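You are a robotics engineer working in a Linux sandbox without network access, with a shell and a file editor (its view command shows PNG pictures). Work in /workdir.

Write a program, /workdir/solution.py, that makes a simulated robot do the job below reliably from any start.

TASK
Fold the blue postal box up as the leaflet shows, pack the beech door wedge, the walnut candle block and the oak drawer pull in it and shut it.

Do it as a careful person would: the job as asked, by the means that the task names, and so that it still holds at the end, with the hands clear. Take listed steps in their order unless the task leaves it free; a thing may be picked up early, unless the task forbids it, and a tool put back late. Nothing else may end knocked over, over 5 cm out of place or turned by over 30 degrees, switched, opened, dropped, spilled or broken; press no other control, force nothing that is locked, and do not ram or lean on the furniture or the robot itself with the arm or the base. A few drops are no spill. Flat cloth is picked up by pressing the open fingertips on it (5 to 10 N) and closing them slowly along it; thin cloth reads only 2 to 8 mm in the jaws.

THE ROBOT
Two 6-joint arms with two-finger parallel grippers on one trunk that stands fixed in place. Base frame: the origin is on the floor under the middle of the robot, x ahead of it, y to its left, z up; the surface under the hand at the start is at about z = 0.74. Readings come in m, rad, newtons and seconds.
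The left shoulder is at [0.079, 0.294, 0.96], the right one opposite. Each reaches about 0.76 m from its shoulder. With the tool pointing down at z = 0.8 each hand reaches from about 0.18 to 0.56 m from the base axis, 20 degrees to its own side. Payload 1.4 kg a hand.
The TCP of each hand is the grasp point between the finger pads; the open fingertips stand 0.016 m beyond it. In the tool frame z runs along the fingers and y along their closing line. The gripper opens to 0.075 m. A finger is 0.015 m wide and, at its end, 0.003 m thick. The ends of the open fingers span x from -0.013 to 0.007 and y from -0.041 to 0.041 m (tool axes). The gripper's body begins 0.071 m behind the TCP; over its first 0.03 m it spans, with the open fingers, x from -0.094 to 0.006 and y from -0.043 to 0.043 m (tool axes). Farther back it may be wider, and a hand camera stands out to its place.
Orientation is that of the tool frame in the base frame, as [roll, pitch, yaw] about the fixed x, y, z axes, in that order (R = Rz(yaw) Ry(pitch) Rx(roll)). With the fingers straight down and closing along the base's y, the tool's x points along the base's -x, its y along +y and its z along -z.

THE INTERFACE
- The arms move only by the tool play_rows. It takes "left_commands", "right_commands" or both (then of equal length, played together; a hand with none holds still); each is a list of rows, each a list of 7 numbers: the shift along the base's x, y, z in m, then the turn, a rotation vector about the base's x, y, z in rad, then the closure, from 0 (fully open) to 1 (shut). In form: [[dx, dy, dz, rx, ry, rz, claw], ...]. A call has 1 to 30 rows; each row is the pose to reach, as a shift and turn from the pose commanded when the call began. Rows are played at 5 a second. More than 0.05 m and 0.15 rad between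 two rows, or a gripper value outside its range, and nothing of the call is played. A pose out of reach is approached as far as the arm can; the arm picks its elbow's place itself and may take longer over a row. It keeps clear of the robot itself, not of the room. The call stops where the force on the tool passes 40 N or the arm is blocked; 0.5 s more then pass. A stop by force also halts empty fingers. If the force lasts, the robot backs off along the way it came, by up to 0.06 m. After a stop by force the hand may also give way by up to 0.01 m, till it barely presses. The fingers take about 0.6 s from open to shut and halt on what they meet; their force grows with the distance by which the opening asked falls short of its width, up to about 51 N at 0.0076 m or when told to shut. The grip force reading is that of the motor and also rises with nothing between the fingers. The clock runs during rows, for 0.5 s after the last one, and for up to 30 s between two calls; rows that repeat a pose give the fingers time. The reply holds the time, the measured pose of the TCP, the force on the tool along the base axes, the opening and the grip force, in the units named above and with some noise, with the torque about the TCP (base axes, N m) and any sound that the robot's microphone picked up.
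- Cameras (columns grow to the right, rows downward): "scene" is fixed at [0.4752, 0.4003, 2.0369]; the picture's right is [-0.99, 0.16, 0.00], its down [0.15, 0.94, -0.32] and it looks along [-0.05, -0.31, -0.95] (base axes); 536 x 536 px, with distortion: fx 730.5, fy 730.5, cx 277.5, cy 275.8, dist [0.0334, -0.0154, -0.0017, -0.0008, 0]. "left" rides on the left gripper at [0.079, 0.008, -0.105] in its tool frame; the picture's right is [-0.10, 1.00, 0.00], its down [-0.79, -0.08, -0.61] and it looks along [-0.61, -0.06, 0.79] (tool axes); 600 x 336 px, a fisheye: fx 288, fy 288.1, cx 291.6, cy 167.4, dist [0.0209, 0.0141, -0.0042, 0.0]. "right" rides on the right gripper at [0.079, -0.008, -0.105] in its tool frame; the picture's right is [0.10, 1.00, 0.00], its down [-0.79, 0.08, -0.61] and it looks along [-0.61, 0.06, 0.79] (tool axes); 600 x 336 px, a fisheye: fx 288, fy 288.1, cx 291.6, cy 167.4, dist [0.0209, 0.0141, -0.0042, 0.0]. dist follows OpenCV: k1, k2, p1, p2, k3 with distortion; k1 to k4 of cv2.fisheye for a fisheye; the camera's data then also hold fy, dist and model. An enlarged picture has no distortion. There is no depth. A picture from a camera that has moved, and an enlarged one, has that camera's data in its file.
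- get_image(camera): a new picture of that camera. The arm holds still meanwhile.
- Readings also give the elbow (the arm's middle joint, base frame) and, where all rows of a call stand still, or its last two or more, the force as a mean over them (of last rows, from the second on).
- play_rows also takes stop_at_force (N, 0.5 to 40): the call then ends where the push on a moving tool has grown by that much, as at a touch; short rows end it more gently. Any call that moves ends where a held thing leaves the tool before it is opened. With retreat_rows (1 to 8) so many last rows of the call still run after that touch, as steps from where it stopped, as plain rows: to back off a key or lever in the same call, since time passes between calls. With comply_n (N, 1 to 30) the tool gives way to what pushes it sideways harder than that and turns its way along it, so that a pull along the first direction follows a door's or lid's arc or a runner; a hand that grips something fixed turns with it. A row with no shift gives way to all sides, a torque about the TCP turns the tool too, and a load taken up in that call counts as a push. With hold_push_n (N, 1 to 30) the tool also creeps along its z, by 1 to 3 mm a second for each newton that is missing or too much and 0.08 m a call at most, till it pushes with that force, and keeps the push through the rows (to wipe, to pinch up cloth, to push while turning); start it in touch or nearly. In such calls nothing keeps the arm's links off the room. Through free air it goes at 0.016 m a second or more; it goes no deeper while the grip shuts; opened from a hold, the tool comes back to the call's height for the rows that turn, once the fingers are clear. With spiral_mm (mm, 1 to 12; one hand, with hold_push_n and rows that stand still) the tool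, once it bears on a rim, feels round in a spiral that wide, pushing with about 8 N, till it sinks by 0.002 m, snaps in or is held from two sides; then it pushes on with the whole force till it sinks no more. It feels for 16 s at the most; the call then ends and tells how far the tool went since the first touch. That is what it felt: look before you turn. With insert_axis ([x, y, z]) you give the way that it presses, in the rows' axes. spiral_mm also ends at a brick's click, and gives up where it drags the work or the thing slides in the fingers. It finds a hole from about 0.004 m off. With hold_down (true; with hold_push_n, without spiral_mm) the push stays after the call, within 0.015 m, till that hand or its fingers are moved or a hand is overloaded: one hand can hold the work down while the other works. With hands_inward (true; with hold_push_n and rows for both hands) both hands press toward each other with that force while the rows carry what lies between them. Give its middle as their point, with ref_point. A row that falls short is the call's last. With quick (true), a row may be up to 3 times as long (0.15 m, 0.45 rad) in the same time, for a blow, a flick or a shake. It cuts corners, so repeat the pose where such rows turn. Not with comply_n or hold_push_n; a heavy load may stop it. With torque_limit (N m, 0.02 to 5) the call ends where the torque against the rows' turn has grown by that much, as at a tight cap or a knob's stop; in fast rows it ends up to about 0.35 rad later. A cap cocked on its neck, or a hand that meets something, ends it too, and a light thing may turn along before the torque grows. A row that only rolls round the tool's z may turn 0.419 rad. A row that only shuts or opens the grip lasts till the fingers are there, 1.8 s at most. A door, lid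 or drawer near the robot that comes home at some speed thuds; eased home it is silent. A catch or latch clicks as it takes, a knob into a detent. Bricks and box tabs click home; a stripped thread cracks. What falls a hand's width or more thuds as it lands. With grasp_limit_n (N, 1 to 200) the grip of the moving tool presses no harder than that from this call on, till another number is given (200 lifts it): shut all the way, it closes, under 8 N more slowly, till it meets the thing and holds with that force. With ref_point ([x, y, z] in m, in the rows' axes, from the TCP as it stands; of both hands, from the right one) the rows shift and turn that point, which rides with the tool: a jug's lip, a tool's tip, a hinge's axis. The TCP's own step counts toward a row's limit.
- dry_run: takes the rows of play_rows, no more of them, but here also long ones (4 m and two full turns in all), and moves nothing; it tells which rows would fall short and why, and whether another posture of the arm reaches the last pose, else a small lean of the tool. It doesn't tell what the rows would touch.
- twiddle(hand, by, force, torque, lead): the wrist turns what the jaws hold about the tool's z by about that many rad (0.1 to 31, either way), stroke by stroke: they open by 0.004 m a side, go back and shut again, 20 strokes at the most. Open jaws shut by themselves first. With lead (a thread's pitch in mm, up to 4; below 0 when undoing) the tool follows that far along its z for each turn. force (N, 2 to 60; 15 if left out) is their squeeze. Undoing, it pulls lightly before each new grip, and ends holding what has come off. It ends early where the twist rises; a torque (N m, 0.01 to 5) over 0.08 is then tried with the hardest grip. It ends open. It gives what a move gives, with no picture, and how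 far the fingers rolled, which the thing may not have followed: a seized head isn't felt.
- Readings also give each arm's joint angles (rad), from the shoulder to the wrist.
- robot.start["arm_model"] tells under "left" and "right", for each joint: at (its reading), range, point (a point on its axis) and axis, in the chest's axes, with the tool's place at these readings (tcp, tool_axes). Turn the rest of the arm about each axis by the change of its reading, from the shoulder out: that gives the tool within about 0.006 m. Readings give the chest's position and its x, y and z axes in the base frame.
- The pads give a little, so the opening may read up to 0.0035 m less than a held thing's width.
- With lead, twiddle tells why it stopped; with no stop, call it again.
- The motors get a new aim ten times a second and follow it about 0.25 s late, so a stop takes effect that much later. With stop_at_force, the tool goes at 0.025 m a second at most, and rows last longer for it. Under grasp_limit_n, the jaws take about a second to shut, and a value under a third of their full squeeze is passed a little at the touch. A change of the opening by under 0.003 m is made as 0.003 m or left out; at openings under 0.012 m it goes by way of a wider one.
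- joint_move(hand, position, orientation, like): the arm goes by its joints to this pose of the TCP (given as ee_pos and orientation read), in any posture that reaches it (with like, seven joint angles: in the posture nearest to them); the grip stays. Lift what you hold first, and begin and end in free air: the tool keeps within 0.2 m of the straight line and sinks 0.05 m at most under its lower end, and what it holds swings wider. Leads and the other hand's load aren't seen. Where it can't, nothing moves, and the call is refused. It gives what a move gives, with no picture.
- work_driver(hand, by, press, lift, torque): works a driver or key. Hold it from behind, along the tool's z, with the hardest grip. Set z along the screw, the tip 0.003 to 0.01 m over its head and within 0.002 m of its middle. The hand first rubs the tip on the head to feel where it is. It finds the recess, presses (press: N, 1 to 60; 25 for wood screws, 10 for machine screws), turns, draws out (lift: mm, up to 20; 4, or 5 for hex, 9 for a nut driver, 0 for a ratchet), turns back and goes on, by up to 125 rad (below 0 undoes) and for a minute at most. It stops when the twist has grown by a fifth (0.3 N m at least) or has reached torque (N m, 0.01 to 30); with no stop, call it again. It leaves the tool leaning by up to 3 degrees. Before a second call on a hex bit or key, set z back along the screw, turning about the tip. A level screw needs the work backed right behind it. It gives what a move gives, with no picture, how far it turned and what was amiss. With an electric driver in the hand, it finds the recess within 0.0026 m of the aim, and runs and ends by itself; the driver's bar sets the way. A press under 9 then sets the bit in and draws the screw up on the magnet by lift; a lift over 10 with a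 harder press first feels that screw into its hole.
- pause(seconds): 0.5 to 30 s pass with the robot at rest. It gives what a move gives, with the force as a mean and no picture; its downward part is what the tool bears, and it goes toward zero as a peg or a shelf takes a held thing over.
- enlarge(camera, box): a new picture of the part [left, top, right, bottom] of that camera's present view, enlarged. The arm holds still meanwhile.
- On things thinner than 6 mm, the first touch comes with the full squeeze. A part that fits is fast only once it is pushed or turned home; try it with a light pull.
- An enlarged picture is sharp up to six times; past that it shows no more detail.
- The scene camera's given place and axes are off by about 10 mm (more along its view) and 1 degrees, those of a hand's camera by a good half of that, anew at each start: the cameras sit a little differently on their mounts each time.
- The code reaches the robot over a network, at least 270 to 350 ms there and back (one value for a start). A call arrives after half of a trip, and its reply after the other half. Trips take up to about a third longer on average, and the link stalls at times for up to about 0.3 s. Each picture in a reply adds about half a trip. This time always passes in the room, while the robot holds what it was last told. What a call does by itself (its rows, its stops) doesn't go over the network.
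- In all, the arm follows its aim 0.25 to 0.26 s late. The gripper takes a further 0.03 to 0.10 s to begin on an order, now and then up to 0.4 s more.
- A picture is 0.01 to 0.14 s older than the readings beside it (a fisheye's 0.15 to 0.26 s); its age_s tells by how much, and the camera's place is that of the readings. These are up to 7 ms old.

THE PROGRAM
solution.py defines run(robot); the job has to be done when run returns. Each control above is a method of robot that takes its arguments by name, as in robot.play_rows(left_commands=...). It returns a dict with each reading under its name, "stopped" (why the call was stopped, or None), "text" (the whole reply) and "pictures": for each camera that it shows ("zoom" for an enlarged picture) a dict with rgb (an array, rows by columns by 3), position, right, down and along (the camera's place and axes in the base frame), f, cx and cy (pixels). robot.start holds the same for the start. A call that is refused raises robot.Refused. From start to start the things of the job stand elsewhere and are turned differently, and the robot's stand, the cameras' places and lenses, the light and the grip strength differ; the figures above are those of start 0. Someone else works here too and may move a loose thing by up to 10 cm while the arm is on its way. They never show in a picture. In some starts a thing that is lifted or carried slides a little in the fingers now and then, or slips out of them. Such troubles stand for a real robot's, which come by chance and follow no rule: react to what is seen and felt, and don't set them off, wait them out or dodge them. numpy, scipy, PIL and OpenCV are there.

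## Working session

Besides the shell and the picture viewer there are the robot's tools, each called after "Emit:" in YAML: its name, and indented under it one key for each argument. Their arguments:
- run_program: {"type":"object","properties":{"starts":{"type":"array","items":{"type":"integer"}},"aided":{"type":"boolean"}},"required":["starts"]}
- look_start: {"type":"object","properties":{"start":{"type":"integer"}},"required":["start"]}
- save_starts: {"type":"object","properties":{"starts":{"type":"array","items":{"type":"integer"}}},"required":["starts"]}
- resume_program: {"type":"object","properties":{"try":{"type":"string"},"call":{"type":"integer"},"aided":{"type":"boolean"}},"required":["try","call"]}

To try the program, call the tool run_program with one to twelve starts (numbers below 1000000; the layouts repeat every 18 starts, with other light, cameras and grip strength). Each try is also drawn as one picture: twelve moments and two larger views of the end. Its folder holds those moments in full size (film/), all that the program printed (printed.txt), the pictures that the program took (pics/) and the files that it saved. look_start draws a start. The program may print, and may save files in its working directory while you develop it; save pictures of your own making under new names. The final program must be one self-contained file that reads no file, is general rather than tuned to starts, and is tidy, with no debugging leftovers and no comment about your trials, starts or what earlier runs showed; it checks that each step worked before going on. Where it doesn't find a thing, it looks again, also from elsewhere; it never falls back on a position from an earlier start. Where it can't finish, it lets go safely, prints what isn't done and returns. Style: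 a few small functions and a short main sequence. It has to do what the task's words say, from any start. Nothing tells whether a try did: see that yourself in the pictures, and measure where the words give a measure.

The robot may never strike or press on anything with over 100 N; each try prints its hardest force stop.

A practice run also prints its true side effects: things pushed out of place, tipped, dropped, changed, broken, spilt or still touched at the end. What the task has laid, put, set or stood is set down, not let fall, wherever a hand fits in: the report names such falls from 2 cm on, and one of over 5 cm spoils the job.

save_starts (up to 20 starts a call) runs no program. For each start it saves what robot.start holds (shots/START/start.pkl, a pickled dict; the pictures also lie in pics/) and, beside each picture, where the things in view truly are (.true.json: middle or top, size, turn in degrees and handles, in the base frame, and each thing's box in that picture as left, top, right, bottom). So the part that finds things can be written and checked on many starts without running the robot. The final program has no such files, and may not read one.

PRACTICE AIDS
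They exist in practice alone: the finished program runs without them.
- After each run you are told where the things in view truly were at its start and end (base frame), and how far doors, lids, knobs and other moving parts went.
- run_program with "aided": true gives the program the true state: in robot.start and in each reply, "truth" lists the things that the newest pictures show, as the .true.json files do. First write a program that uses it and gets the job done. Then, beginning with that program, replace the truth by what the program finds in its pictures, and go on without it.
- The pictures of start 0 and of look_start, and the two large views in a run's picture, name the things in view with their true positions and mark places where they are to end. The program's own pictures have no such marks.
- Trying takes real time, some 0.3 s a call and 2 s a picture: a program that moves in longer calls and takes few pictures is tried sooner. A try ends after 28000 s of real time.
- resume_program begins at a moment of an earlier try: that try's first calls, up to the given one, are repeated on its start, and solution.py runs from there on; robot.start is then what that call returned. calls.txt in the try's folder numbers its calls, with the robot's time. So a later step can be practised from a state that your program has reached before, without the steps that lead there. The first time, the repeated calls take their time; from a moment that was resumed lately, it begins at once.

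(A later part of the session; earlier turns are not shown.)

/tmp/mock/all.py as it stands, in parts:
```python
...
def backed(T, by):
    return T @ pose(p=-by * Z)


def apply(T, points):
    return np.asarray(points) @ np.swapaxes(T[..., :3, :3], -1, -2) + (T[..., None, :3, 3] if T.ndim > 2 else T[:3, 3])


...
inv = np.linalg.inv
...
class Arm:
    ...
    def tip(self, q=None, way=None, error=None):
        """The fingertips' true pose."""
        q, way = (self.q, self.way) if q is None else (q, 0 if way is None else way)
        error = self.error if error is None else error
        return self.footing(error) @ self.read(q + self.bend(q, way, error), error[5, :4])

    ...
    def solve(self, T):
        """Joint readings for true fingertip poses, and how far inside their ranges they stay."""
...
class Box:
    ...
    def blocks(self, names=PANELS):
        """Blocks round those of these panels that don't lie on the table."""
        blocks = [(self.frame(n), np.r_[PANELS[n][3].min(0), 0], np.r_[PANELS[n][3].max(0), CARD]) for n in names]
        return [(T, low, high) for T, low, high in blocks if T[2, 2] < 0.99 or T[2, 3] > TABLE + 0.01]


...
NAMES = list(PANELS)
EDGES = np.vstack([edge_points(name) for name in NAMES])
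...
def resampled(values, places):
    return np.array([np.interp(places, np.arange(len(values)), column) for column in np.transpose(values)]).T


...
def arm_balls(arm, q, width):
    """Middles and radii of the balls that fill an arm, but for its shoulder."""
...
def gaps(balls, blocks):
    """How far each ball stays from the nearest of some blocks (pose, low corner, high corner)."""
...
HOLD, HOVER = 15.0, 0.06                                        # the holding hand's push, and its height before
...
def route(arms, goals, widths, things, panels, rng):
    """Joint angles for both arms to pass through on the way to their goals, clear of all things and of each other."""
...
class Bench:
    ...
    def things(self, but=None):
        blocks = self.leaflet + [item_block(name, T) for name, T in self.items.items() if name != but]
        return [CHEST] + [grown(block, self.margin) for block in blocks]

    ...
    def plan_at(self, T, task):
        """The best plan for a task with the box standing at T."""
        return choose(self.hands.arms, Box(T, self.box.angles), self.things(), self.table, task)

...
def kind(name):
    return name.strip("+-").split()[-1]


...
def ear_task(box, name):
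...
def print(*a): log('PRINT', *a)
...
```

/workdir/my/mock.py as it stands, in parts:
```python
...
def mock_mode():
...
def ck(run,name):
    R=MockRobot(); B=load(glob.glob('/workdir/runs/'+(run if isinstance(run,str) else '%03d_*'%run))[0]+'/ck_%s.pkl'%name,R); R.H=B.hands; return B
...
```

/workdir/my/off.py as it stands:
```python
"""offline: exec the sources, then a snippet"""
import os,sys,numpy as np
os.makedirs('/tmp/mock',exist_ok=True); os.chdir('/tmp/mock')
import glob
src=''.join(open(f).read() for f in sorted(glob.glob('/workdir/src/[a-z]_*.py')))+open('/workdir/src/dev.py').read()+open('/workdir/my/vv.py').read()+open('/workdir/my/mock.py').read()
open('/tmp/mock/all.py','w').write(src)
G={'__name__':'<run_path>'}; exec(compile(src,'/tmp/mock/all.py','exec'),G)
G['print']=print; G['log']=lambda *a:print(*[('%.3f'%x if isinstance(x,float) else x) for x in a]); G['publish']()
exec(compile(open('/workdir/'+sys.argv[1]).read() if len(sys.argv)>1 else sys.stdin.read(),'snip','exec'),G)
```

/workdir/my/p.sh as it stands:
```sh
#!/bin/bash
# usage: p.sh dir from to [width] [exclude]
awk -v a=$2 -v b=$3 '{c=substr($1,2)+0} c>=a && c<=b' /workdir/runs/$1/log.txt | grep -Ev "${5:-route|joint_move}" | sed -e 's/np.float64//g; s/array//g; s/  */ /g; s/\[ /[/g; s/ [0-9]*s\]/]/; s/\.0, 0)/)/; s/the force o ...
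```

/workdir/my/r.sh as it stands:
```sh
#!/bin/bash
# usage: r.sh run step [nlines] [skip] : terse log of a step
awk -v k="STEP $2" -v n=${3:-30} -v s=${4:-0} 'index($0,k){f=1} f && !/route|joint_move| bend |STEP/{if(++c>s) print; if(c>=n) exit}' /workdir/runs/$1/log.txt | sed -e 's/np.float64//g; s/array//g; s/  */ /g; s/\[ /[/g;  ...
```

```bash
cd /workdir; cat src/c_cam.py src/e_see.py
```

```text
# ---------------------------------------------------------------- cameras

def camera_pose(picture):
    axes = np.array([picture["right"], picture["down"], picture["along"]]).T
    return pose(Rotation.from_matrix(axes).as_matrix(), picture["position"])


def project(picture, T, points):
    """Pixels of points for the picture's camera standing at T."""
    p = (points - T[:3, 3]) @ T[:3, :3]
    k, model = picture.get("dist"), picture.get("model")
    x, y = p[..., 0] / np.maximum(p[..., 2], 1e-3), p[..., 1] / np.maximum(p[..., 2], 1e-3)
    if model == "fisheye":
        r = np.hypot(p[..., 0], p[..., 1]) + 1e-12
        t = np.minimum(np.arctan2(r, p[..., 2]), 1.6)
        s = t * np.polyval([k[3], k[2], k[1], k[0], 1], t * t) / r
        x, y = p[..., 0] * s, p[..., 1] * s
    elif k is not None:
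        r2 = np.minimum(x * x + y * y, 1.0)
        s = np.polyval([k[4], k[1], k[0], 1], r2)
        x, y = (x * s + 2 * k[2] * x * y + k[3] * (r2 + 2 * x * x),
                y * s + k[2] * (r2 + 2 * y * y) + 2 * k[3] * x * y)
    return np.stack([picture["f"] * x + picture["cx"], picture.get("fy", picture["f"]) * y + picture["cy"]], -1)


def sample(image, pixels):
    return map_coordinates(image, [pixels[..., 1], pixels[..., 0]], order=1, cval=np.nan)


def ramp(values, low, high):
    return np.clip((values - low) / (high - low), 0, 1)


def blurred(image, by):
    return cv2.GaussianBlur(image, (0, 0), by)


class View:
    """A picture's colours, the true pose of its camera, and the doubt of that pose (m, rad)."""

    def __init__(self, picture, T, doubt=(0.002, 0.005)):
        self.picture, self.T, self.doubt = picture, T, doubt
        r, g, b = self.colours = cv2.split(blurred(picture["rgb"].astype(np.float32), 0.7))
        self.blue, self.hue = b - r, (b - r) / (b + r + 30)
        self.card = ramp(self.hue, 0.13, 0.22) - ramp(self.hue, -0.03, -0.1)      # 1 on blue, -1 on wood, 0 on grey
        self.yellow, self.brown = (g - b) / (g + b + 200), 100 * (r - g) / (g + 30) ** 2

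    def read(self, image, points):
        return sample(image, project(self.picture, self.T, points))

    def grain(self, points):
        """The size of a pixel at some points."""
        return np.linalg.norm(points - self.T[:3, 3], axis=-1) / self.picture["f"]

    def across(self, points, along, outward):
        """The way out over edges, square to them and to the line of sight."""
        across = unit(np.cross(points - self.T[:3, 3], along))
        return across * np.sign((across * outward).sum(-1, keepdims=True))


# ---------------------------------------------------------------- finding things on the table

TABLE_MIDDLE, TABLE_SPAN = np.array([0.52, 0, 0]), np.array([0.42, 0.66, np.pi])


def grid(span, step):
    return np.stack(np.meshgrid(*[d * np.arange(-round(s / d), round(s / d) + 1) for s, d in zip(span, step)]), -1).reshape(-1, 3)


def search(score, places, step, rounds=4, keep=6):
    """The place (x, y, yaw) with the best score, sought on ever finer grids round the best of some places."""
    for k in range(1, rounds + 2):
        scores = np.concatenate([score(flat_pose(*part.T)) for part in np.array_split(places, len(places) // 4000 + 1)])
        best = places[np.argsort(-scores)[:keep]]
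        places = np.unique((best[:, None] + grid(np.ones(3), np.ones(3)) * step / 2 ** k).reshape(-1, 3).round(5), axis=0)
    return flat_pose(*best[0]), scores.max()


def place_of(T):
    return np.r_[T[:2, 3], azimuth(T[:3, 0])]


def find_box(views, box, middle=TABLE_MIDDLE, span=TABLE_SPAN):
    """Where a box folded like this one covers the most blue and the least wood."""
    flat = np.stack(np.meshgrid(np.arange(-0.13, 0.14, 0.026), np.arange(-0.18, 0.33, 0.025), 0), -1).reshape(-1, 3)
    points = np.vstack([apply(inv(box.T) @ T, flat[(flat[:, :2] @ sides[:, :2].T < sides[:, 2]).all(1)])
                        for T, sides in zip(box.frames(), BOUNDS)])

    def score(T):
        return sum(np.nansum(view.read(view.card, apply(T, points)), -1) for view in views) / len(points)
    step = np.array([0.03, 0.03, rad(12)])
    T, share = search(score, middle + grid(span, step), step)
    return Box(T, box.angles) if share > 0.2 else None


LEAFLET_FACE = pose(about(0, -rad(30)))
DRAWINGS = np.array([[x, 0, z] for z in (0.14, 0.225) for x in (-0.152, -0.051, 0.051, 0.152)] + [[-0.101, 0, 0.05], [0.101, 0, 0.05]])


def find_leaflet(view):
    """The block that the leaflet's stand fills, if it is found by the bluish drawings on its face."""
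    drawings = apply(LEAFLET_FACE, DRAWINGS)
    paper = apply(LEAFLET_FACE, DRAWINGS[:, None] + [[-0.04, 0, 0.038], [0.04, 0, 0.038], [-0.048, 0, -0.035], [0.048, 0, -0.035]])
    hue = blurred(view.hue, 0.008 / view.grain(flat_pose(*TABLE_MIDDLE)[:3, 3]))

    def score(T):
        around = view.read(hue, apply(T, paper.reshape(-1, 3))).reshape(len(T), -1, 4)
        stands_out = view.read(hue, apply(T, drawings)) - np.sort(around, -1)[..., 2]
        return np.nansum(stands_out.clip(-0.05, [0.12] * 8 + [0.4] * 2), -1)
    step = np.array([0.025, 0.025, rad(8)])
    places = TABLE_MIDDLE + grid(TABLE_SPAN + [0.06, 0.1, 0], step) + 0.15 * X
    facing = ((view.T[:3, 3] - flat_pose(*places.T)[:, :3, 3]) * (flat_pose(*places.T) @ LEAFLET_FACE)[:, :3, 1]).sum(1) < 0
    T, match = search(score, places[facing], step, keep=20)
    log("leaflet", place_of(T), match)
    return [(T @ LEAFLET_FACE, np.array([-0.215, 0, 0]), np.array([0.215, 0.17, 0.305]))] if match > 0.5 else []


SIZES = {"beech": (0.1, 0.032, 0.028), "walnut": (0.054, 0.054, 0.028), "oak": (0.1, 0.022, 0.028)}
CUBE = np.array([[x, y, z] for x in (-0.5, 0.5) for y in (-0.5, 0.5) for z in (0, 1)])
CUBE_EDGES = np.array([(a, a + d) for a in range(8) for d in (1, 2, 4) if not a & d])


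def item_corners(name):
    corners = CUBE * SIZES[name]
    if name == "beech":
        corners[[5, 7], 2] = 0.005
    if name == "oak":
        corners[::2, 2] = 0.013
    return corners


def item_match(view, name, T):
    """How well an item's outline at poses T parts its colour from the ground: 1 at the best."""
    corners = apply(T, item_corners(name))
    a, b = corners[:, CUBE_EDGES[:, 0]], corners[:, CUBE_EDGES[:, 1]]
    across = np.cross(a - view.T[:3, 3], b - view.T[:3, 3])
    sides = across @ np.swapaxes(corners - view.T[:3, 3], 1, 2)
    outward = (sides.max(-1) < 1e-9) * 1.0 - (sides.min(-1) > -1e-9)
    length = np.linalg.norm(across, axis=-1) * np.abs(outward)
    order = np.argsort(-length)[:, :7, None]
    a, b, across = (np.take_along_axis(v, order, 1)[:, :, None] for v in (a, b, unit(across) * outward[..., None]))
    points = a + (b - a) * np.linspace(0.12, 0.88, 5)[:, None]
    across = across * np.maximum(1.3 * view.grain(points), 0.0015)[..., None]
    image = view.brown if name == "walnut" else view.yellow
    inner, outer = view.read(image, points - across), view.read(image, points + across).clip(0)
    step = np.tanh(4 * (inner - outer) / (np.abs(inner) + outer + 0.03))
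    length = np.take_along_axis(length, order[..., 0], 1)
    return (np.nan_to_num(step).mean(-1) * length).sum(-1) / (np.where(np.isnan(step), 0.3, 1).mean(-1) * length).sum(-1)


def past_walls(view, box, point):
    """The view, with the colours of wood left out where the box's panels stand before a point."""
    for k, T in enumerate(box.frames()):
        if np.prod(apply(inv(T), [point + 0.014 * Z, view.T[:3, 3]])[:, 2]) < 0:
            shape = np.int32(hull(project(view.picture, view.T, apply(T, EDGES[OWNERS == k, :3]))))
            for image in (view.yellow, view.brown):
                cv2.fillConvexPoly(image, shape, np.nan)
    return view


def fit_item(views, name, middle, span, taken=()):
    """The pose within a span of some place, and off the blocks taken, at which an item matches the views best, and its match in each."""
    step = np.array([0.006, 0.006, rad(12)])
    places = middle + grid(np.minimum(span, [1, 1, np.pi / {"beech": 1, "oak": 2, "walnut": 4}[name]]), step)
    places = places[gaps((flat_pose(*places.T)[:, :3, 3], 0), taken) > 0.008]
    T, _ = search(lambda T: sum(item_match(view, name, T) for view in views), places, step, 3, 20)
    return T, [item_match(view, name, T[None])[0] for view in views]


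def like_wood(name, lighter, redder, yellower):
    """How like an item's wood a colour is that differs so much from the bench round it, in logarithms."""
    if name == "walnut":
        return ramp(lighter, -0.25, -0.5) * ramp(redder, 0, 0.08)
    if name == "oak":
        return ramp(lighter, -0.9, -0.5) * ramp(yellower, 0.2, 0.35)
    return ramp(lighter, 0.08, 0.25) * ramp(yellower - 0.4 * redder, 0, 0.06) * ramp(yellower + 0.5 * redder, 0.42, 0.3)


def from_above(view, height):
    """Points of a level plane over the table, their lightness, redness and yellowness, and which have the bench's colour."""
    x, y = np.meshgrid(*[np.arange(m - s, m + s, 0.004) for m, s in zip(TABLE_MIDDLE[:2], TABLE_SPAN + 0.06)])
    top = np.stack([x, y, TABLE + height + 0 * x], -1)
    r, g, b = (np.log(np.nan_to_num(view.read(colour, top)) + 2) for colour in view.colours)
    bench = (np.abs(r - g - 0.18) < 0.12) & (np.abs(g - b - 0.21) < 0.13) & (np.abs(r - 2 * g + b + 0.02) < 0.1)
    return top, np.stack([g, r - g, g - b], -1), np.float32(bench & (g > np.median(np.r_[g[bench], 5]) - 0.45))


def hull(points):
    return cv2.convexHull(np.float32(points[:, :2]))[:, 0].astype(float)


def inside(polygon, points):
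    """How far points lie inside a convex polygon."""
    inward = unit(np.roll(polygon, -1, 0) - polygon)[:, ::-1] * [-1, 1]
    return (points[..., :2] @ inward.T - (polygon * inward).sum(1)).min(-1)


def find_table(view, known):
    """The outline of the table round some points that are known to be on it."""
    top, _, bench = from_above(view, 0)
    within = inside(hull(known), top)
    broad = (blurred(bench, 2.5) > 0.85) & (within > -0.13)
    labels = cv2.connectedComponents(np.uint8(broad | (within > 0)))[1]
    return cv2.approxPolyDP(np.float32(hull(top[labels == labels.flat[within.argmax()]])), 0.004, True)[:, 0].astype(float)


def spot_item(view, name, taken):
    """The pose of an item on the bench, off the blocks taken, or None."""
    top, tones, bench = from_above(view, 0.02)
    share = blurred(bench, 12)
    ground = blurred(tones * bench[..., None], 12) / (share[..., None] + 1e-6)
    alike = like_wood(name, *cv2.split(tones - ground)) * (tones[..., 1] + tones[..., 2] > 0.2)
    likely = (blurred(alike, 3) - 1.6 * blurred(alike, 14)) * ramp(share, 0.15, 0.45) * (gaps((top, 0), taken) > 0.012)
    found = []
    for _ in range(3):
        spot, strength = top[np.unravel_index(likely.argmax(), likely.shape)], likely.max()
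        likely[np.linalg.norm(top - spot, axis=-1) < 0.07] = 0
        T, (match,) = fit_item([view], name, spot * [1, 1, 0], [0.024, 0.024, np.pi])
        found.append((strength * match, T))
    log("item", name, np.round([f[0] for f in found], 2))
    score, T = max(found, key=lambda f: f[0])
    return T if score > 0.1 else None


# ---------------------------------------------------------------- following the box

def outline(view, box, names):
    """Points of these panels' edges where a view should show blue card end: their places, the way out, their panels."""
    frames = box.frames()
    eye = apply(inv(frames), view.T[None, :3, 3])[:, 0]
    face = CARD * (eye[:, 2] > CARD / 2)
    picked = np.isin(OWNERS, [NAMES.index(name) for name in names])
    edges, owners = EDGES[picked], OWNERS[picked]
    T = frames[owners]
    points = apply(T, np.c_[edges[:, :2], face[owners]][:, None])[:, 0]
    outward = (T[:, :3, :3] @ edges[:, 3:6, None])[..., 0]
    across = view.across(points, np.cross(T[:, :3, 2], outward), outward)
    grain, sight = view.grain(points), view.T[:3, 3] - points

    def card_behind(aside):
        """How far behind each point the line of sight a little beside it first meets card."""
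        rays = apply(inv(frames), points + aside * grain[:, None] * across) - eye[:, None]
        share = (face - eye[:, 2])[:, None] / (rays[..., 2] + 1e-12)
        met = (((eye[:, None] + share[..., None] * rays)[..., :2] @ np.swapaxes(BOUNDS[..., :2], 1, 2)) < BOUNDS[:, None, :, 2]).all(-1)
        return (np.where(met & (share > 0), share, np.inf).min(0) - 1) * np.linalg.norm(sight, axis=1)
    inner, outer = card_behind(-2.5), card_behind(2.5)
    strip = edges[:, 6] * CARD * (outward * unit(sight)).sum(1) / grain
    clear = (inner > -0.008) & np.isfinite(inner) & (np.isinf(outer) | (outer > 0.008) & (strip > 2))
    clear &= np.isfinite(view.read(view.hue, points))
    return points[clear], across[clear] * grain[clear, None], owners[clear]


def blue_ends(view, points, across, reach):
    """How many pixels beyond each point the blue ends; nan where it doesn't within reach."""
    steps = np.arange(-reach - 3, reach + 3.01, 0.5)
    pixels = project(view.picture, view.T, points[:, None] + across[:, None] * steps[:, None])
    blue, hue = sample(view.blue, pixels), sample(view.hue, pixels)
    before, fall, after = (blue[:, k:k - 12] - blue[:, k + 4:k - 8] for k in (3, 4, 5))
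    ends = (hue[:, 1:-11] > 0.14) & (np.minimum(hue[:, 9:-3], hue[:, 11:-1]) < -0.02) & (fall > 6) & (fall >= before) & (fall > after)
    offsets = np.where(ends, steps[6:-6] + 0.25 * (before - after) / np.minimum(before - 2 * fall + after, -1e-6), np.inf)
    nearest = offsets[np.arange(len(points)), np.abs(offsets).argmin(1)]
    return np.where(np.isfinite(nearest), nearest, np.nan)


def fit_box(views, box, spread, reaches, names=NAMES):
    """Moves the box (x, y, yaw), its creases and the cameras, each by about its spread, till edges and pictures agree.

    Gives the box, the views, the covariance of all these figures, and each edge point's panel and misfit."""
    spread = np.r_[spread, np.repeat([view.doubt for view in views], 3)]
    x, seen, now = np.zeros(len(spread)), [copy(view) for view in views], box
    for reach in reaches:
        creases = np.array([now.T @ now.crease(name) for name in NAMES[1:]])
        rows, offsets, panels = [], [], []
        for k, view in enumerate(seen):
            points, across, owners = outline(view, now, names)
            pull, cameras = across / (across ** 2).sum(1, keepdims=True), np.zeros((len(points), len(views), 6))
            cameras[:, k] = -np.c_[pull, np.cross(points - view.T[:3, 3], pull)]
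            folds = -(np.cross(points[:, None] - creases[:, :3, 3], pull[:, None]) * creases[:, :3, 1]).sum(-1) * MOVES[owners]
            rows.append(np.c_[pull[:, :2], np.cross(points - now.T[:3, 3], pull)[:, 2], folds, cameras.reshape(-1, 6 * len(views))])
            offsets.append(blue_ends(view, points, across, reach))
            panels.append(owners)
        rows, offsets = np.vstack(rows), np.concatenate(offsets)
        misfit = offsets
        for _ in range(5):
            weights = np.nan_to_num(1 / (1 + (4 * misfit / reach) ** 2)) / max(1, reach / 3) ** 2
            doubt = inv((rows.T * weights) @ rows + np.diag(spread ** -2.0))
            change = doubt @ ((rows.T * weights) @ np.nan_to_num(offsets) - x / spread ** 2)
            misfit = offsets - rows @ change
        x += change
        now = Box(flat_pose(*place_of(box.T) + x[:3]), {name: box.angles[name] + by for name, by in zip(NAMES[1:], x[3:])})
        for view, first, by in zip(seen, views, x[2 + len(NAMES):].reshape(-1, 6)):
            view.T = pose(turn(by[3:]) @ first.T[:3, :3], first.T[:3, 3] + by[:3])
    return now, seen, doubt, np.concatenate(panels), misfit


def sight_blank(view, blank):
    """The true pose of a camera that sees the flat blank, and the root of its certainty; None if nothing fits."""
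    rough = find_box([view], blank, place_of(blank.T), [0.06, 0.06, rad(12)])
    if rough is None:
        return None
    _, (seen,), doubt, _, misfit = fit_box([view], rough, np.full(2 + len(NAMES), 1e-6), (24, 16, 10, 6, 4, 3, 2))
    log("sight", len(misfit), (np.abs(misfit) < 1).sum(), np.nanmedian(np.abs(misfit)))
    if (np.abs(misfit) < 1).sum() < 50 or np.nanmedian(np.abs(misfit)) > 0.4:
        return None
    axes = np.kron(np.eye(2), seen.T[:3, :3])
    doubt = axes.T @ doubt[-6:, -6:] @ axes * 0.5 + np.diag(np.repeat([0.0005, 0.002], 3) ** 2)
    return blank.T @ inv(rough.T) @ seen.T, np.linalg.cholesky(inv(doubt)).T


def edge_match(views, box, names):
    """How many points of these panels' edges the views bear out, less some for those they speak against."""
    total = 0
    for view in views:
        points, across, _ = outline(view, box, names)
        inner, outer = (view.read(view.card, points + side * across) for side in (-4, 3))
        off = blue_ends(view, points, across, 3)
        total += np.where(np.isnan(off), -0.4 * ((inner < -0.5) | (outer > 0.5)), 1 - (off / 4) ** 2).sum()
    return total


def track(views, box, guesses):
    """The box as the views show it, and the share of its edges that fit; guesses tell at what other angles it may be."""
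    unsure = {name for guess in guesses for name in guess}
    moving = {name for crease in unsure for name in family(crease)}
    spread = np.r_[0.015, 0.015, 0.08, [rad(4 if abs(box.angles[name]) > 0.08 or name in unsure else 0.7) for name in NAMES[1:]]]
    now, seen = fit_box(views, box, np.r_[spread[:3], spread[3:] / 3], (24, 14, 8, 5), set(NAMES) - moving)[:2]
    now = now.folded(max(guesses, default={}, key=lambda guess: edge_match(seen, now.folded(guess), moving)
                         - 2 * sum(abs(guess[name] - box.angles[name]) for name in guess)))
    now, _, _, _, misfit = fit_box(views, now, spread, (8, 5, 3, 2))
    return now, (np.abs(misfit) < 1.5).sum() / (len(misfit) + 30)


# ---------------------------------------------------------------- measuring the arms

FINGER_ENDS = np.array([[0.0055, -0.039, -0.002], [0.0055, 0.039, -0.002]])


def fingertip_pixels(arm, pictures):
    """The open fingers' grey ends, which stay put while blue card and wood move behind them."""
    colour = np.percentile([np.abs(p["rgb"][..., 2] - p["rgb"][..., 0].astype(float)) for p in pictures], 70, axis=0)
    ends = []
    for x, y in project(pictures[0], arm.mount, FINGER_ENDS).astype(int):
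        patch = cv2.resize(colour[y - 30:y + 40, x - 35:x + 35], None, fx=4, fy=4, interpolation=cv2.INTER_CUBIC)
        _, labels, stats, _ = cv2.connectedComponentsWithStats(np.uint8(patch < np.percentile(patch, 60) / 2))
        rows, columns = np.nonzero(labels == 1 + stats[1:, 4].argmax())
        top = rows < rows.min() + 6
        ends.append([x - 35 + (columns[top].mean() + 0.5) / 4 - 0.5, y - 30 + rows.min() / 4 - 0.5])
    return np.array(ends)


def fit_arms(tours, blank):
    """The blank's pose and the arms' errors with which all their views of it agree, and the mean misfit."""
    def misfit(x):
        seen_from = inv(flat_pose(*x[:3]))
        out = [x[3:], (x[:3] - blank) / [0.04, 0.04, 0.05]]
        for (arm, (sights, picture, pixels)), error in zip(tours.items(), x[3:].reshape(-1, 6, 6) * ARM_SPREAD):
            q, way, seen, root = (np.array(column) for column in zip(*sights))
            mount = arm.mount @ small_pose(error[2])
            off = inv(seen) @ seen_from @ arm.tip(q, way, error) @ mount
            out.append((root @ np.c_[off[:, :3, 3], turn_of(off[:, :3, :3])][..., None]).ravel())
            out.append((project(picture, mount, FINGER_ENDS) - pixels).ravel() / 0.4)
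        return np.concatenate(out)
    x, scale = np.r_[blank, np.zeros(36 * len(tours))], np.r_[0.01, 0.01, 0.02, np.ones(36 * len(tours))]
    for loss in ("soft_l1", "cauchy"):
        fit = least_squares(misfit, x, loss=loss, f_scale=2.5, max_nfev=20, x_scale=scale)
        x = fit.x
    log("fit", fit.cost, len(fit.fun), fit.x[:3], np.abs(fit.fun).max(), np.flatnonzero(np.abs(fit.fun) > 4))
    return flat_pose(*fit.x[:3]), fit.x[3:].reshape(-1, 6, 6) * ARM_SPREAD, fit.cost / len(fit.fun)
```

```bash
cd /workdir; python3 my/off.py <<'E'
B = ck('062_start8', 1); mock_mode()
print({n: round(np.degrees(a)) for n,a in B.box.angles.items()}, len(EDGES))
names=[name for name in NAMES if kind(name)=='ear']
tasks=[ear_task(B.box,n) for n in names]
plan=B.plan(max(tasks,key=lambda t:B.plan_at(B.box.T,t).room))
arm,other,first=plan.arm,B.hands.other(plan.arm),plan.work.strokes[0]
goals={arm:arm.solve(B.box.T@first.poses[0])[0], other:other.solve(backed(B.box.T@plan.hold,HOVER))[0]}
r=route(B.hands.arms,goals,{arm:first.widths[0],other:0},B.things(),B.box.blocks(),B.rng)
for a in r:
    q=resampled(np.vstack([a.goal,r[a]]),np.linspace(0,3,61))
    print(a.side,a.width,np.round(a.goal,2),np.round(r[a][-1],2))
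    print(np.round(1e3*gaps(arm_balls(a,q,a.width),B.box.blocks()).min(-1)).astype(int))
    print(np.round(apply(inv(B.box.T),a.tip(q)[::6,:3,3])*1e3).astype(int).tolist())
E
my/p.sh 062_start8 125 129 150
```

```text
{'floor': 0, 'front': 0, 'rim': 0, 'inner': 1, 'back': 0, 'lid': 0, 'flap': 0, 'side+': 81, 'wing+': 0, 'back ear+': 0, 'front ear+': 0, 'side-': 84, 'wing-': 0, 'back ear-': -1, 'front ear-': 0} 1069
plan ['front ear+'] 0.009 left p[  94. -112.   75.] cam 90 lean 0 to 90 HOLD p[ -50. -170.    7.] cam 111 lean 45 to 150
route 0 4.448 0.000
left 0.0 [-1.54  0.12  1.63  1.37  1.58  0.01] [0.69 1.06 0.81 1.24 1.54 1.23]
[567 568 568 569 569 569 570 570 569 569 569 568 567 566 565 564 563 561 559 558 556 553 551 549 546 537 528 518 509 499 489 479 468 458 447 436 424 413 402 390 378 362 346 330 314 298 282 264 244 224 203 182 161 140
 119  98  78  59  43  34  27]
[[790, -128, 240], [770, -189, 235], [735, -246, 227], [684, -297, 218], [619, -337, 207], [544, -362, 194], [462, -370, 179], [367, -356, 160], [257, -306, 135], [162, -223, 106], [94, -112, 75]]
right 0.0728 [ 0.18  0.76  1.41  0.97  1.56 -0.34] [ 0.03  1.13  0.9   1.11  0.77 -1.  ]
[33 33 33 33 33 33 33 34 34 34 34 34 34 34 34 33 33 33 32 32 32 31 31 31 30 30 30 29 29 29 28 28 28 27 27 27 26 26 26 26 25 25 24 24 24 23 23 23 24 24 25 26 26 27 29 30 32 32 32 32 31]
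[[-96, -40, 63], [-94, -50, 59], [-93, -60, 56], [-91, -70, 53], [-90, -80, 51], [-88, -90, 49], [-87, -100, 47], [-87, -111, 46], [-86, -124, 46], [-86, -136, 47], [-87, -149, 49]]
[126] at [-99 -40 28] off [-1 0 0] flex [-1 1 -2] [0 0 0] F [0 -1 -5] w73 side-=83 backE-=0 frontE-=0
[128] look 0.69 0.5s moved 2 err 0.3 0.4 -0.1 | 
[129] CHECKPOINT 1 call 129 real 521 side+=81 side-=83 box=(368, -182, 121)
[129] STEP 2 folding the ears in
[129] plan ['front ear+'] 0.009 left p[94. -112. 75.] cam 90 lean 0 to 90 HOLD p[-50. -170. 7.] cam 111 lean 45 to 150
```

```bash
cd /workdir; my/r.sh 062_start7 3 42 0 150; grep -c . runs/062_start7/log.txt
```

```text
[177] plan ['front'] 0.014 left p[-18. -175. 55.] cam 3 lean 30 to -9
[180] look 0.80 0.1s moved 2 err -0.2 0.7 0.0 fE+:+3 | 
[182] at [-12 -180 3] off [6 -4 -2] F [4 -1 9] w40 front=0
[183] at [-10 -164 5] off [8 5 0] F [9 -17 5] w41 
[184] at [-14 -95 88] off [4 40 10] F [7 -9 -1] w40 front=1 rim=-1 inner=-1
[185] at [-14 -173 39] off [4 3 -5] F [-6 8 -3] w40 
[187] look 0.74 0.8s moved 1 err -0.1 -0.1 -0.1 | 
[188] at [-10 -176 3] off [8 0 -1] F [4 -2 9] w40 
[189] at [-10 -163 5] off [8 6 0] F [7 -17 5] w41 front=0 rim=0 inner=0
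[190] at [-17 -98 86] off [1 37 8] F [7 -8 0] w40 front=1 inner=-1 bE-=91
[191] at [-13 -174 42] off [5 1 -3] F [-6 6 -3] w40 
[193] look 0.74 0.6s moved 1 err 0.4 0.5 -0.1 | 
[194] at [-10 -176 4] off [8 0 -1] F [0 -1 10] w40 
[195] at [-9 -163 5] off [9 5 0] F [8 -17 4] w41 front=0 inner=0
[196] at [-15 -96 89] off [3 39 11] F [7 -8 0] w40 front=1 inner=-1
[197] at [-15 -173 44] off [3 3 -1] F [-6 7 -2] w40 
[199] look 0.74 0.8s moved 0 err 0.4 0.1 -0.0 | 
[200] at [-12 -175 4] off [6 0 -1] F [0 1 10] w40 
[201] at [-10 -163 4] off [8 6 0] F [6 -15 4] w41 front=0 inner=0
[202] at [-13 -95 88] off [5 40 10] F [6 -8 0] w40 front=1 inner=-1
[203] at [-16 -174 44] off [2 1 -1] F [-7 8 -2] w40 
[205] look 0.74 0.8s moved 1 err -0.1 -0.4 -0.1 | 
[206] at [-13 -176 3] off [5 -1 -2] F [2 0 9] w40 
[207] at [-12 -163 5] off [6 6 0] F [6 -16 5] w41 front=0 inner=0
[208] at [-15 -97 89] off [3 37 11] F [7 -8 0] w40 front=1 inner=-1
[209] at [-15 -171 43] off [3 4 -2] F [-7 7 -2] w40 
[211] look 0.74 0.7s moved 1 err 0.5 0.4 0.0 | 
[211] PRINT the front wall doesn't come up
[217] look 0.89 0.1s moved 2 err 0.8 1.8 -0.1 | box=(459, -181, -178)
[217] plan ['front'] 0.007 left p[-18. -175. 55.] cam 3 lean 30 to -9
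[220] look 0.79 0.1s moved 2 err 0.5 -0.3 -0.0 | 
[222] at [-16 -180 3] off [2 -4 -1] F [1 1 9] w40 front=0 box=(460, -181, -178)
[223] at [-14 -162 4] off [4 6 0] F [8 -18 5] w41 inner=0
[224] at [-14 -95 87] off [4 40 9] F [7 -7 1] w40 front=1 inner=-1
[225] at [-15 -172 41] off [3 3 -3] F [-8 6 -2] w40 
[227] look 0.73 0.7s moved 0 err 0.8 0.2 -0.0 | 
[228] at [-12 -177 3] off [6 -1 -2] F [-1 2 11] w40 
[229] at [-10 -163 4] off [8 5 -1] F [4 -13 4] w41 front=0 inner=0
[230] at [-16 -96 88] off [2 38 10] F [7 -8 1] w40 front=1 inner=-1
[231] at [-13 -174 39] off [5 1 -6] F [-4 5 -3] w40 
[233] look 0.73 0.7s moved 1 err -0.4 0.3 -0.0 | box=(460, -180, -178)
[234] at [-11 -175 4] off [7 0 -1] F [0 3 10] w40 
330
```

```bash
cd /workdir; wc -l src/*; cat b.sh; cat src/a_base.py src/b_arm.py
```

```text
   105 src/a_base.py
   149 src/b_arm.py
    60 src/c_cam.py
   108 src/d_box.py
   157 src/dev.py
   310 src/e_see.py
   161 src/f_move.py
    61 src/g_shape.py
   172 src/h_plan.py
   214 src/i_bench.py
   104 src/j_setup.py
   379 src/k_fold.py
   207 src/l_pack.py
   134 src/m_lid.py
    39 src/n_main.py
  2360 total
#!/bin/bash
# usage: b.sh 'python statement(s) for main(robot)' [extra file]
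cd /workdir; cat src/[a-z]_*.py src/dev.py $2 > solution.py; printf 'def main(robot):\n    %s\n' "$1" >> solution.py
python3 -c "
import runpy; runpy.run_path('solution.py')" && python3 -m pyflakes solution.py 2>/dev/null | grep -v "redefinition\|imported but" | head
from collections import namedtuple
from contextlib import suppress
from copy import copy
from functools import partial
from itertools import dropwhile, product

import cv2
import numpy as np
from scipy.ndimage import map_coordinates
from scipy.optimize import least_squares
from scipy.spatial.transform import Rotation

TABLE = 0.74
CARD = 0.003
TIP = 0.018                      # where the fingertips touch, beyond the TCP
JAW = 0.075
X, Y, Z = np.eye(3)
rad = np.radians


class Failed(Exception):
    """A step of the job can't be done."""


# ---------------------------------------------------------------- poses

def turn(vector):
    return Rotation.from_rotvec(vector).as_matrix()


def turn_of(R):
    return Rotation.from_matrix(R).as_rotvec()


def about(axis, angle):
    """Rotations about the x, y or z axis (0, 1, 2) by an array of angles."""
    i, j = (axis + 1) % 3, (axis + 2) % 3
    R = np.zeros(np.shape(angle) + (3, 3))
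    R[..., axis, axis] = 1
    R[..., i, i] = R[..., j, j] = np.cos(angle)
    R[..., j, i] = np.sin(angle)
    R[..., i, j] = -R[..., j, i]
    return R


def pose(R=np.eye(3), p=np.zeros(3)):
    R, p = np.asarray(R, float), np.asarray(p, float)
    T = np.zeros(np.broadcast_shapes(R.shape[:-2], p.shape[:-1]) + (4, 4))
    T[..., :3, :3], T[..., :3, 3], T[..., 3, 3] = R, p, 1
    return T


def small_pose(x):
    return pose(turn(x[3:6]), x[:3])


def flat_pose(x, y, yaw):
    return pose(about(2, yaw), np.stack([x, y, TABLE + 0 * x], -1))


def raised(T, height):
    return pose(p=height * Z) @ T


def backed(T, by):
    return T @ pose(p=-by * Z)


def apply(T, points):
    return np.asarray(points) @ np.swapaxes(T[..., :3, :3], -1, -2) + (T[..., None, :3, 3] if T.ndim > 2 else T[:3, 3])


def unit(v):
    return v / np.linalg.norm(v, axis=-1, keepdims=True)


def heading(angle):
    return np.stack([np.cos(angle), np.sin(angle), 0 * angle], -1)


def azimuth(v):
    return np.arctan2(v[..., 1], v[..., 0])


def wrap(angle):
    return (angle + np.pi) % (2 * np.pi) - np.pi


def upright(yaw):
    """Fingers down, with the camera's side of the hand toward the heading yaw."""
    return about(2, yaw) @ np.diag([1.0, -1.0, -1.0])


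def leaning(yaw, toward, lean):
    """As upright, with the hand's top leant toward a heading."""
    return about(2, toward) @ about(1, lean) @ upright(yaw - toward)


def wrench(push, R=np.eye(3)):
    """A force followed by a torque (none, if only a force is given), turned by R."""
    push = np.asarray(push, float)
    return np.concatenate([push[..., :3] @ R.T, push[..., 3:] @ R.T if push.shape[-1] > 3 else 0 * push], -1)


inv = np.linalg.inv


# ---------------------------------------------------------------- arms

JOINTS = [0, 1, 3, 4, 5, 6]
# Spread of an arm's unknowns: joint zeros, foot pose, camera pose, play, sag and the links' lengths.
ARM_SPREAD = np.array([[.02, .03, .03, .04, .04, .04], [.007] * 3 + [.012] * 3,
                       [.005, .005, .01] + [.008] * 3, [.002] * 6, [0, .01, .01, .01, .01, 0], [.001, .003, .003, .001, 0, 0]])
PLAY = -0.002
# In rad: each joint's friction, its growth with the load (N m), and the sag with that load.
FRICTION = np.array([[8.2, 8, 6, 11.5, 12, 12.7], [0, 2.1, 2.3, 4, 13, 0], [0, -0.4, -0.6, 0, 0, 0]]) / 1e3
STIFFNESS = np.array([80.0, 80, 80, 10, 10, 10])    # of the joints, N m / rad


class Arm:
    """One arm: its kinematics, their measured errors, and the friction of its joints."""
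    load = np.zeros((0, 4))      # balls that fill what the hand carries

    def __init__(self, start, side):
        model = start["arm_model"][side]
        point, axes = np.array(model["point"])[JOINTS], np.array(model["tool_axes"])
        self.side, self.sign = side, np.sign(model["axis"][0][2])
        self.range = np.array(model["range"])[JOINTS]
        self.q = np.array(model["at"])[JOINTS]
        self.foot = np.r_[point[0, :2], point[1, 2]] + start["chest position"]
        wrist = point[5] + axes[2] * (axes[2] @ (point[4] - point[5]))
        self.links = np.linalg.norm([np.r_[(point[1] - point[0])[:2], 0], point[2] - point[1],
                                     point[3] - point[2], wrist - point[3]], axis=1)
        self.crook = self.q[1] + self.q[2] - np.arccos(unit(point[3] - point[2])[2])
        self.reach = axes @ (model["tcp"] - wrist) + TIP * Z
        seen = camera_pose(start["pictures"][side])
        self.mount = inv(self.read(self.q)) @ seen
        outward = np.sign(self.foot[1])      # at rest the arm swings out, the farther if the scene camera looks past it
        self.aside = outward * (1.55 if outward * start["pictures"]["scene"]["position"][1] > 0.55 else 0.75)
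        self.error = 0 * ARM_SPREAD
        self.aim, self.goal = self.q.copy(), self.q.copy()
        self.way = np.zeros(6)
        self.claw, self.width, self.force, self.push = 0.0, JAW, np.zeros(3), np.zeros(6)

    def skeleton(self, q, longer=0):
        """Shoulder, elbow, forearm's end and wrist, and the tool's axes, for joint angles q."""
        swing = about(2, self.sign * q[..., 0])
        pitch = np.cumsum(q[..., 1:4], -1)
        angles = np.concatenate([np.full_like(q[..., :1], np.pi / 2), pitch - [0, self.crook, 0]], -1)
        bones = np.stack([np.sin(angles), 0 * angles, np.cos(angles)], -1) * (self.links + longer)[:, None]
        R = (swing @ about(1, pitch[..., 2]) @ about(0, self.sign * (q[..., 4] - np.pi / 2))
             @ about(2, self.sign * q[..., 5]))
        return np.cumsum(bones, -2) @ np.swapaxes(swing, -1, -2) + self.foot, R

    def read(self, q, longer=0):
        """The fingertips' pose as the motors have it."""
        points, R = self.skeleton(q, longer)
        return pose(R, points[..., 3, :] + R @ self.reach)

    def bend(self, q, way, error):
        """How far the joints truly stand from their readings."""
        pitch = np.cumsum(q[..., 1:4], -1) - [0, self.crook, 0]
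        lever = np.sin(pitch)
        load = np.stack([0 * q[..., 0], lever[..., 0] + lever[..., 1], lever[..., 1], lever[..., 2],
                         (q[..., 4] - np.pi / 2) * np.cos(pitch[..., 2]), 0 * q[..., 0]], -1)
        return error[0] + (error[3] + PLAY) * way + error[4] * load

    def footing(self, error):
        return pose(p=self.foot) @ small_pose(error[1]) @ pose(p=-self.foot)

    def tip(self, q=None, way=None, error=None):
        """The fingertips' true pose."""
        q, way = (self.q, self.way) if q is None else (q, 0 if way is None else way)
        error = self.error if error is None else error
        return self.footing(error) @ self.read(q + self.bend(q, way, error), error[5, :4])

    def camera(self, q=None, way=None):
        return self.tip(q, way) @ self.mount @ small_pose(self.error[2])

    def solve(self, T):
        """Joint readings for true fingertip poses, and how far inside their ranges they stay."""
        T = inv(self.footing(self.error)) @ T
        wrist = T[..., :3, 3] - T[..., :3, :3] @ self.reach - self.foot
        swing = azimuth(wrist)
        M = about(2, -swing) @ T[..., :3, :3]
        pitch = np.arctan2(M[..., 0, 2], M[..., 2, 2]) % (2 * np.pi)
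        out, upper, fore, last = self.links + self.error[5, :4]
        r = np.hypot(wrist[..., 0], wrist[..., 1]) - out - last * np.sin(pitch)
        h = wrist[..., 2] - last * np.cos(pitch)
        cosine = (r * r + h * h - upper ** 2 - fore ** 2) / (2 * upper * fore)
        elbow = np.arccos(np.clip(cosine, -1, 1))
        shoulder = np.arctan2(r, h) - np.arctan2(fore * np.sin(elbow), upper + fore * np.cos(elbow))
        q = np.stack([self.sign * swing, shoulder, elbow + self.crook, pitch - shoulder - elbow - self.crook,
                      np.pi / 2 - self.sign * np.arcsin(np.clip(M[..., 1, 2], -1, 1)),
                      self.sign * np.arctan2(M[..., 1, 0], M[..., 1, 1])], -1)
        q = q - self.bend(q - self.error[0], 0, self.error)
        return q, self.margin(q) - 5 * np.maximum(cosine - 1, 0)

    def margin(self, q):
        """How far joint angles stay inside their ranges, and from a stretched elbow."""
        inside = np.minimum(q - self.range[:, 0], self.range[:, 1] - q).min(-1)
        return np.minimum(inside, q[..., 2] - self.crook - 0.3)

    def strain(self, q, push):
        """How far the aims must lie beyond the joints for the fingertips to give a force and a torque."""
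        T, nudged = self.read(q)[..., None, :, :], self.read(q[..., None, :] + 1e-5 * np.eye(6))
        spin = (nudged[..., :3, :3] @ np.swapaxes(T[..., :3, :3], -1, -2))[..., [2, 0, 1], [1, 2, 0]]
        levers = np.concatenate([nudged[..., :3, 3] - T[..., :3, 3], spin], -1) / 1e-5
        return (levers * wrench(push)[..., None, :]).sum(-1) / STIFFNESS

    def lag(self, q, way):
        """How far the joints stay behind their aims: their friction grows with the weight they bear."""
        points, R = self.skeleton(q)
        out = heading(self.sign * q[0])
        shoulder, elbow, fore, wrist = points @ out
        hand = wrist + 0.07 * R[:, 2] @ out
        forearm = 9.8 * (hand - elbow) + 7.8 * (fore - elbow)
        load = np.array([0, forearm + 29.4 * (elbow - shoulder), forearm, 9.8 * (hand - fore),
                         0.7 * R[:, 2] @ np.cross(Z, out), 0])
        return way * (FRICTION[0] + FRICTION[1] * np.abs(load)) + FRICTION[2] * load

    def aims(self, path):
        """Motor aims that make the joints follow a path in spite of their friction."""
        at, aims = self.goal, []
        for q in path:
            moved = np.abs(q - at) > 0.0015
            self.way = np.where(moved, np.sign(q - at), self.way)
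            at = np.where(moved, q, at)
            aims.append(q + self.lag(q, self.way) - (self.error[3] + PLAY) * self.way)
        return np.array(aims)

    def nudged(self, q):
        """Aims for a small correction of an arm that stands free."""
        short = q - (self.error[3] + PLAY) * self.way - self.q
        way = np.where(np.abs(short) > 0.0025, np.sign(short), 0)
        back = self.q + 0.5 * short + 0.9 * self.lag(q, way)
        aim = np.where(way == 0, self.aim, np.where(way == self.way, self.aim + 0.9 * short, back))
        self.way = np.where(way == 0, self.way, way)
        return aim

    def rows(self, aims, claws):
        tcp = self.read(np.vstack([self.aim, aims])) @ pose(p=-TIP * Z)
        turns = turn_of(tcp[1:, :3, :3] @ tcp[0, :3, :3].T)
        return np.c_[tcp[1:, :3, 3] - tcp[0, :3, 3], turns, claws].tolist()

    def rest(self):
        """After a stop the motors aim at where the joints are."""
        self.aim, self.goal, self.push = self.q.copy(), self.q.copy(), np.zeros(6)

    def take(self, reply):
        if self.side + "_joint angles" in reply:
            self.q = np.array(reply[self.side + "_joint angles"])[JOINTS]
            self.width = reply[self.side + "_grip_width"]
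            self.force = np.array(reply[self.side + "_force"])
```

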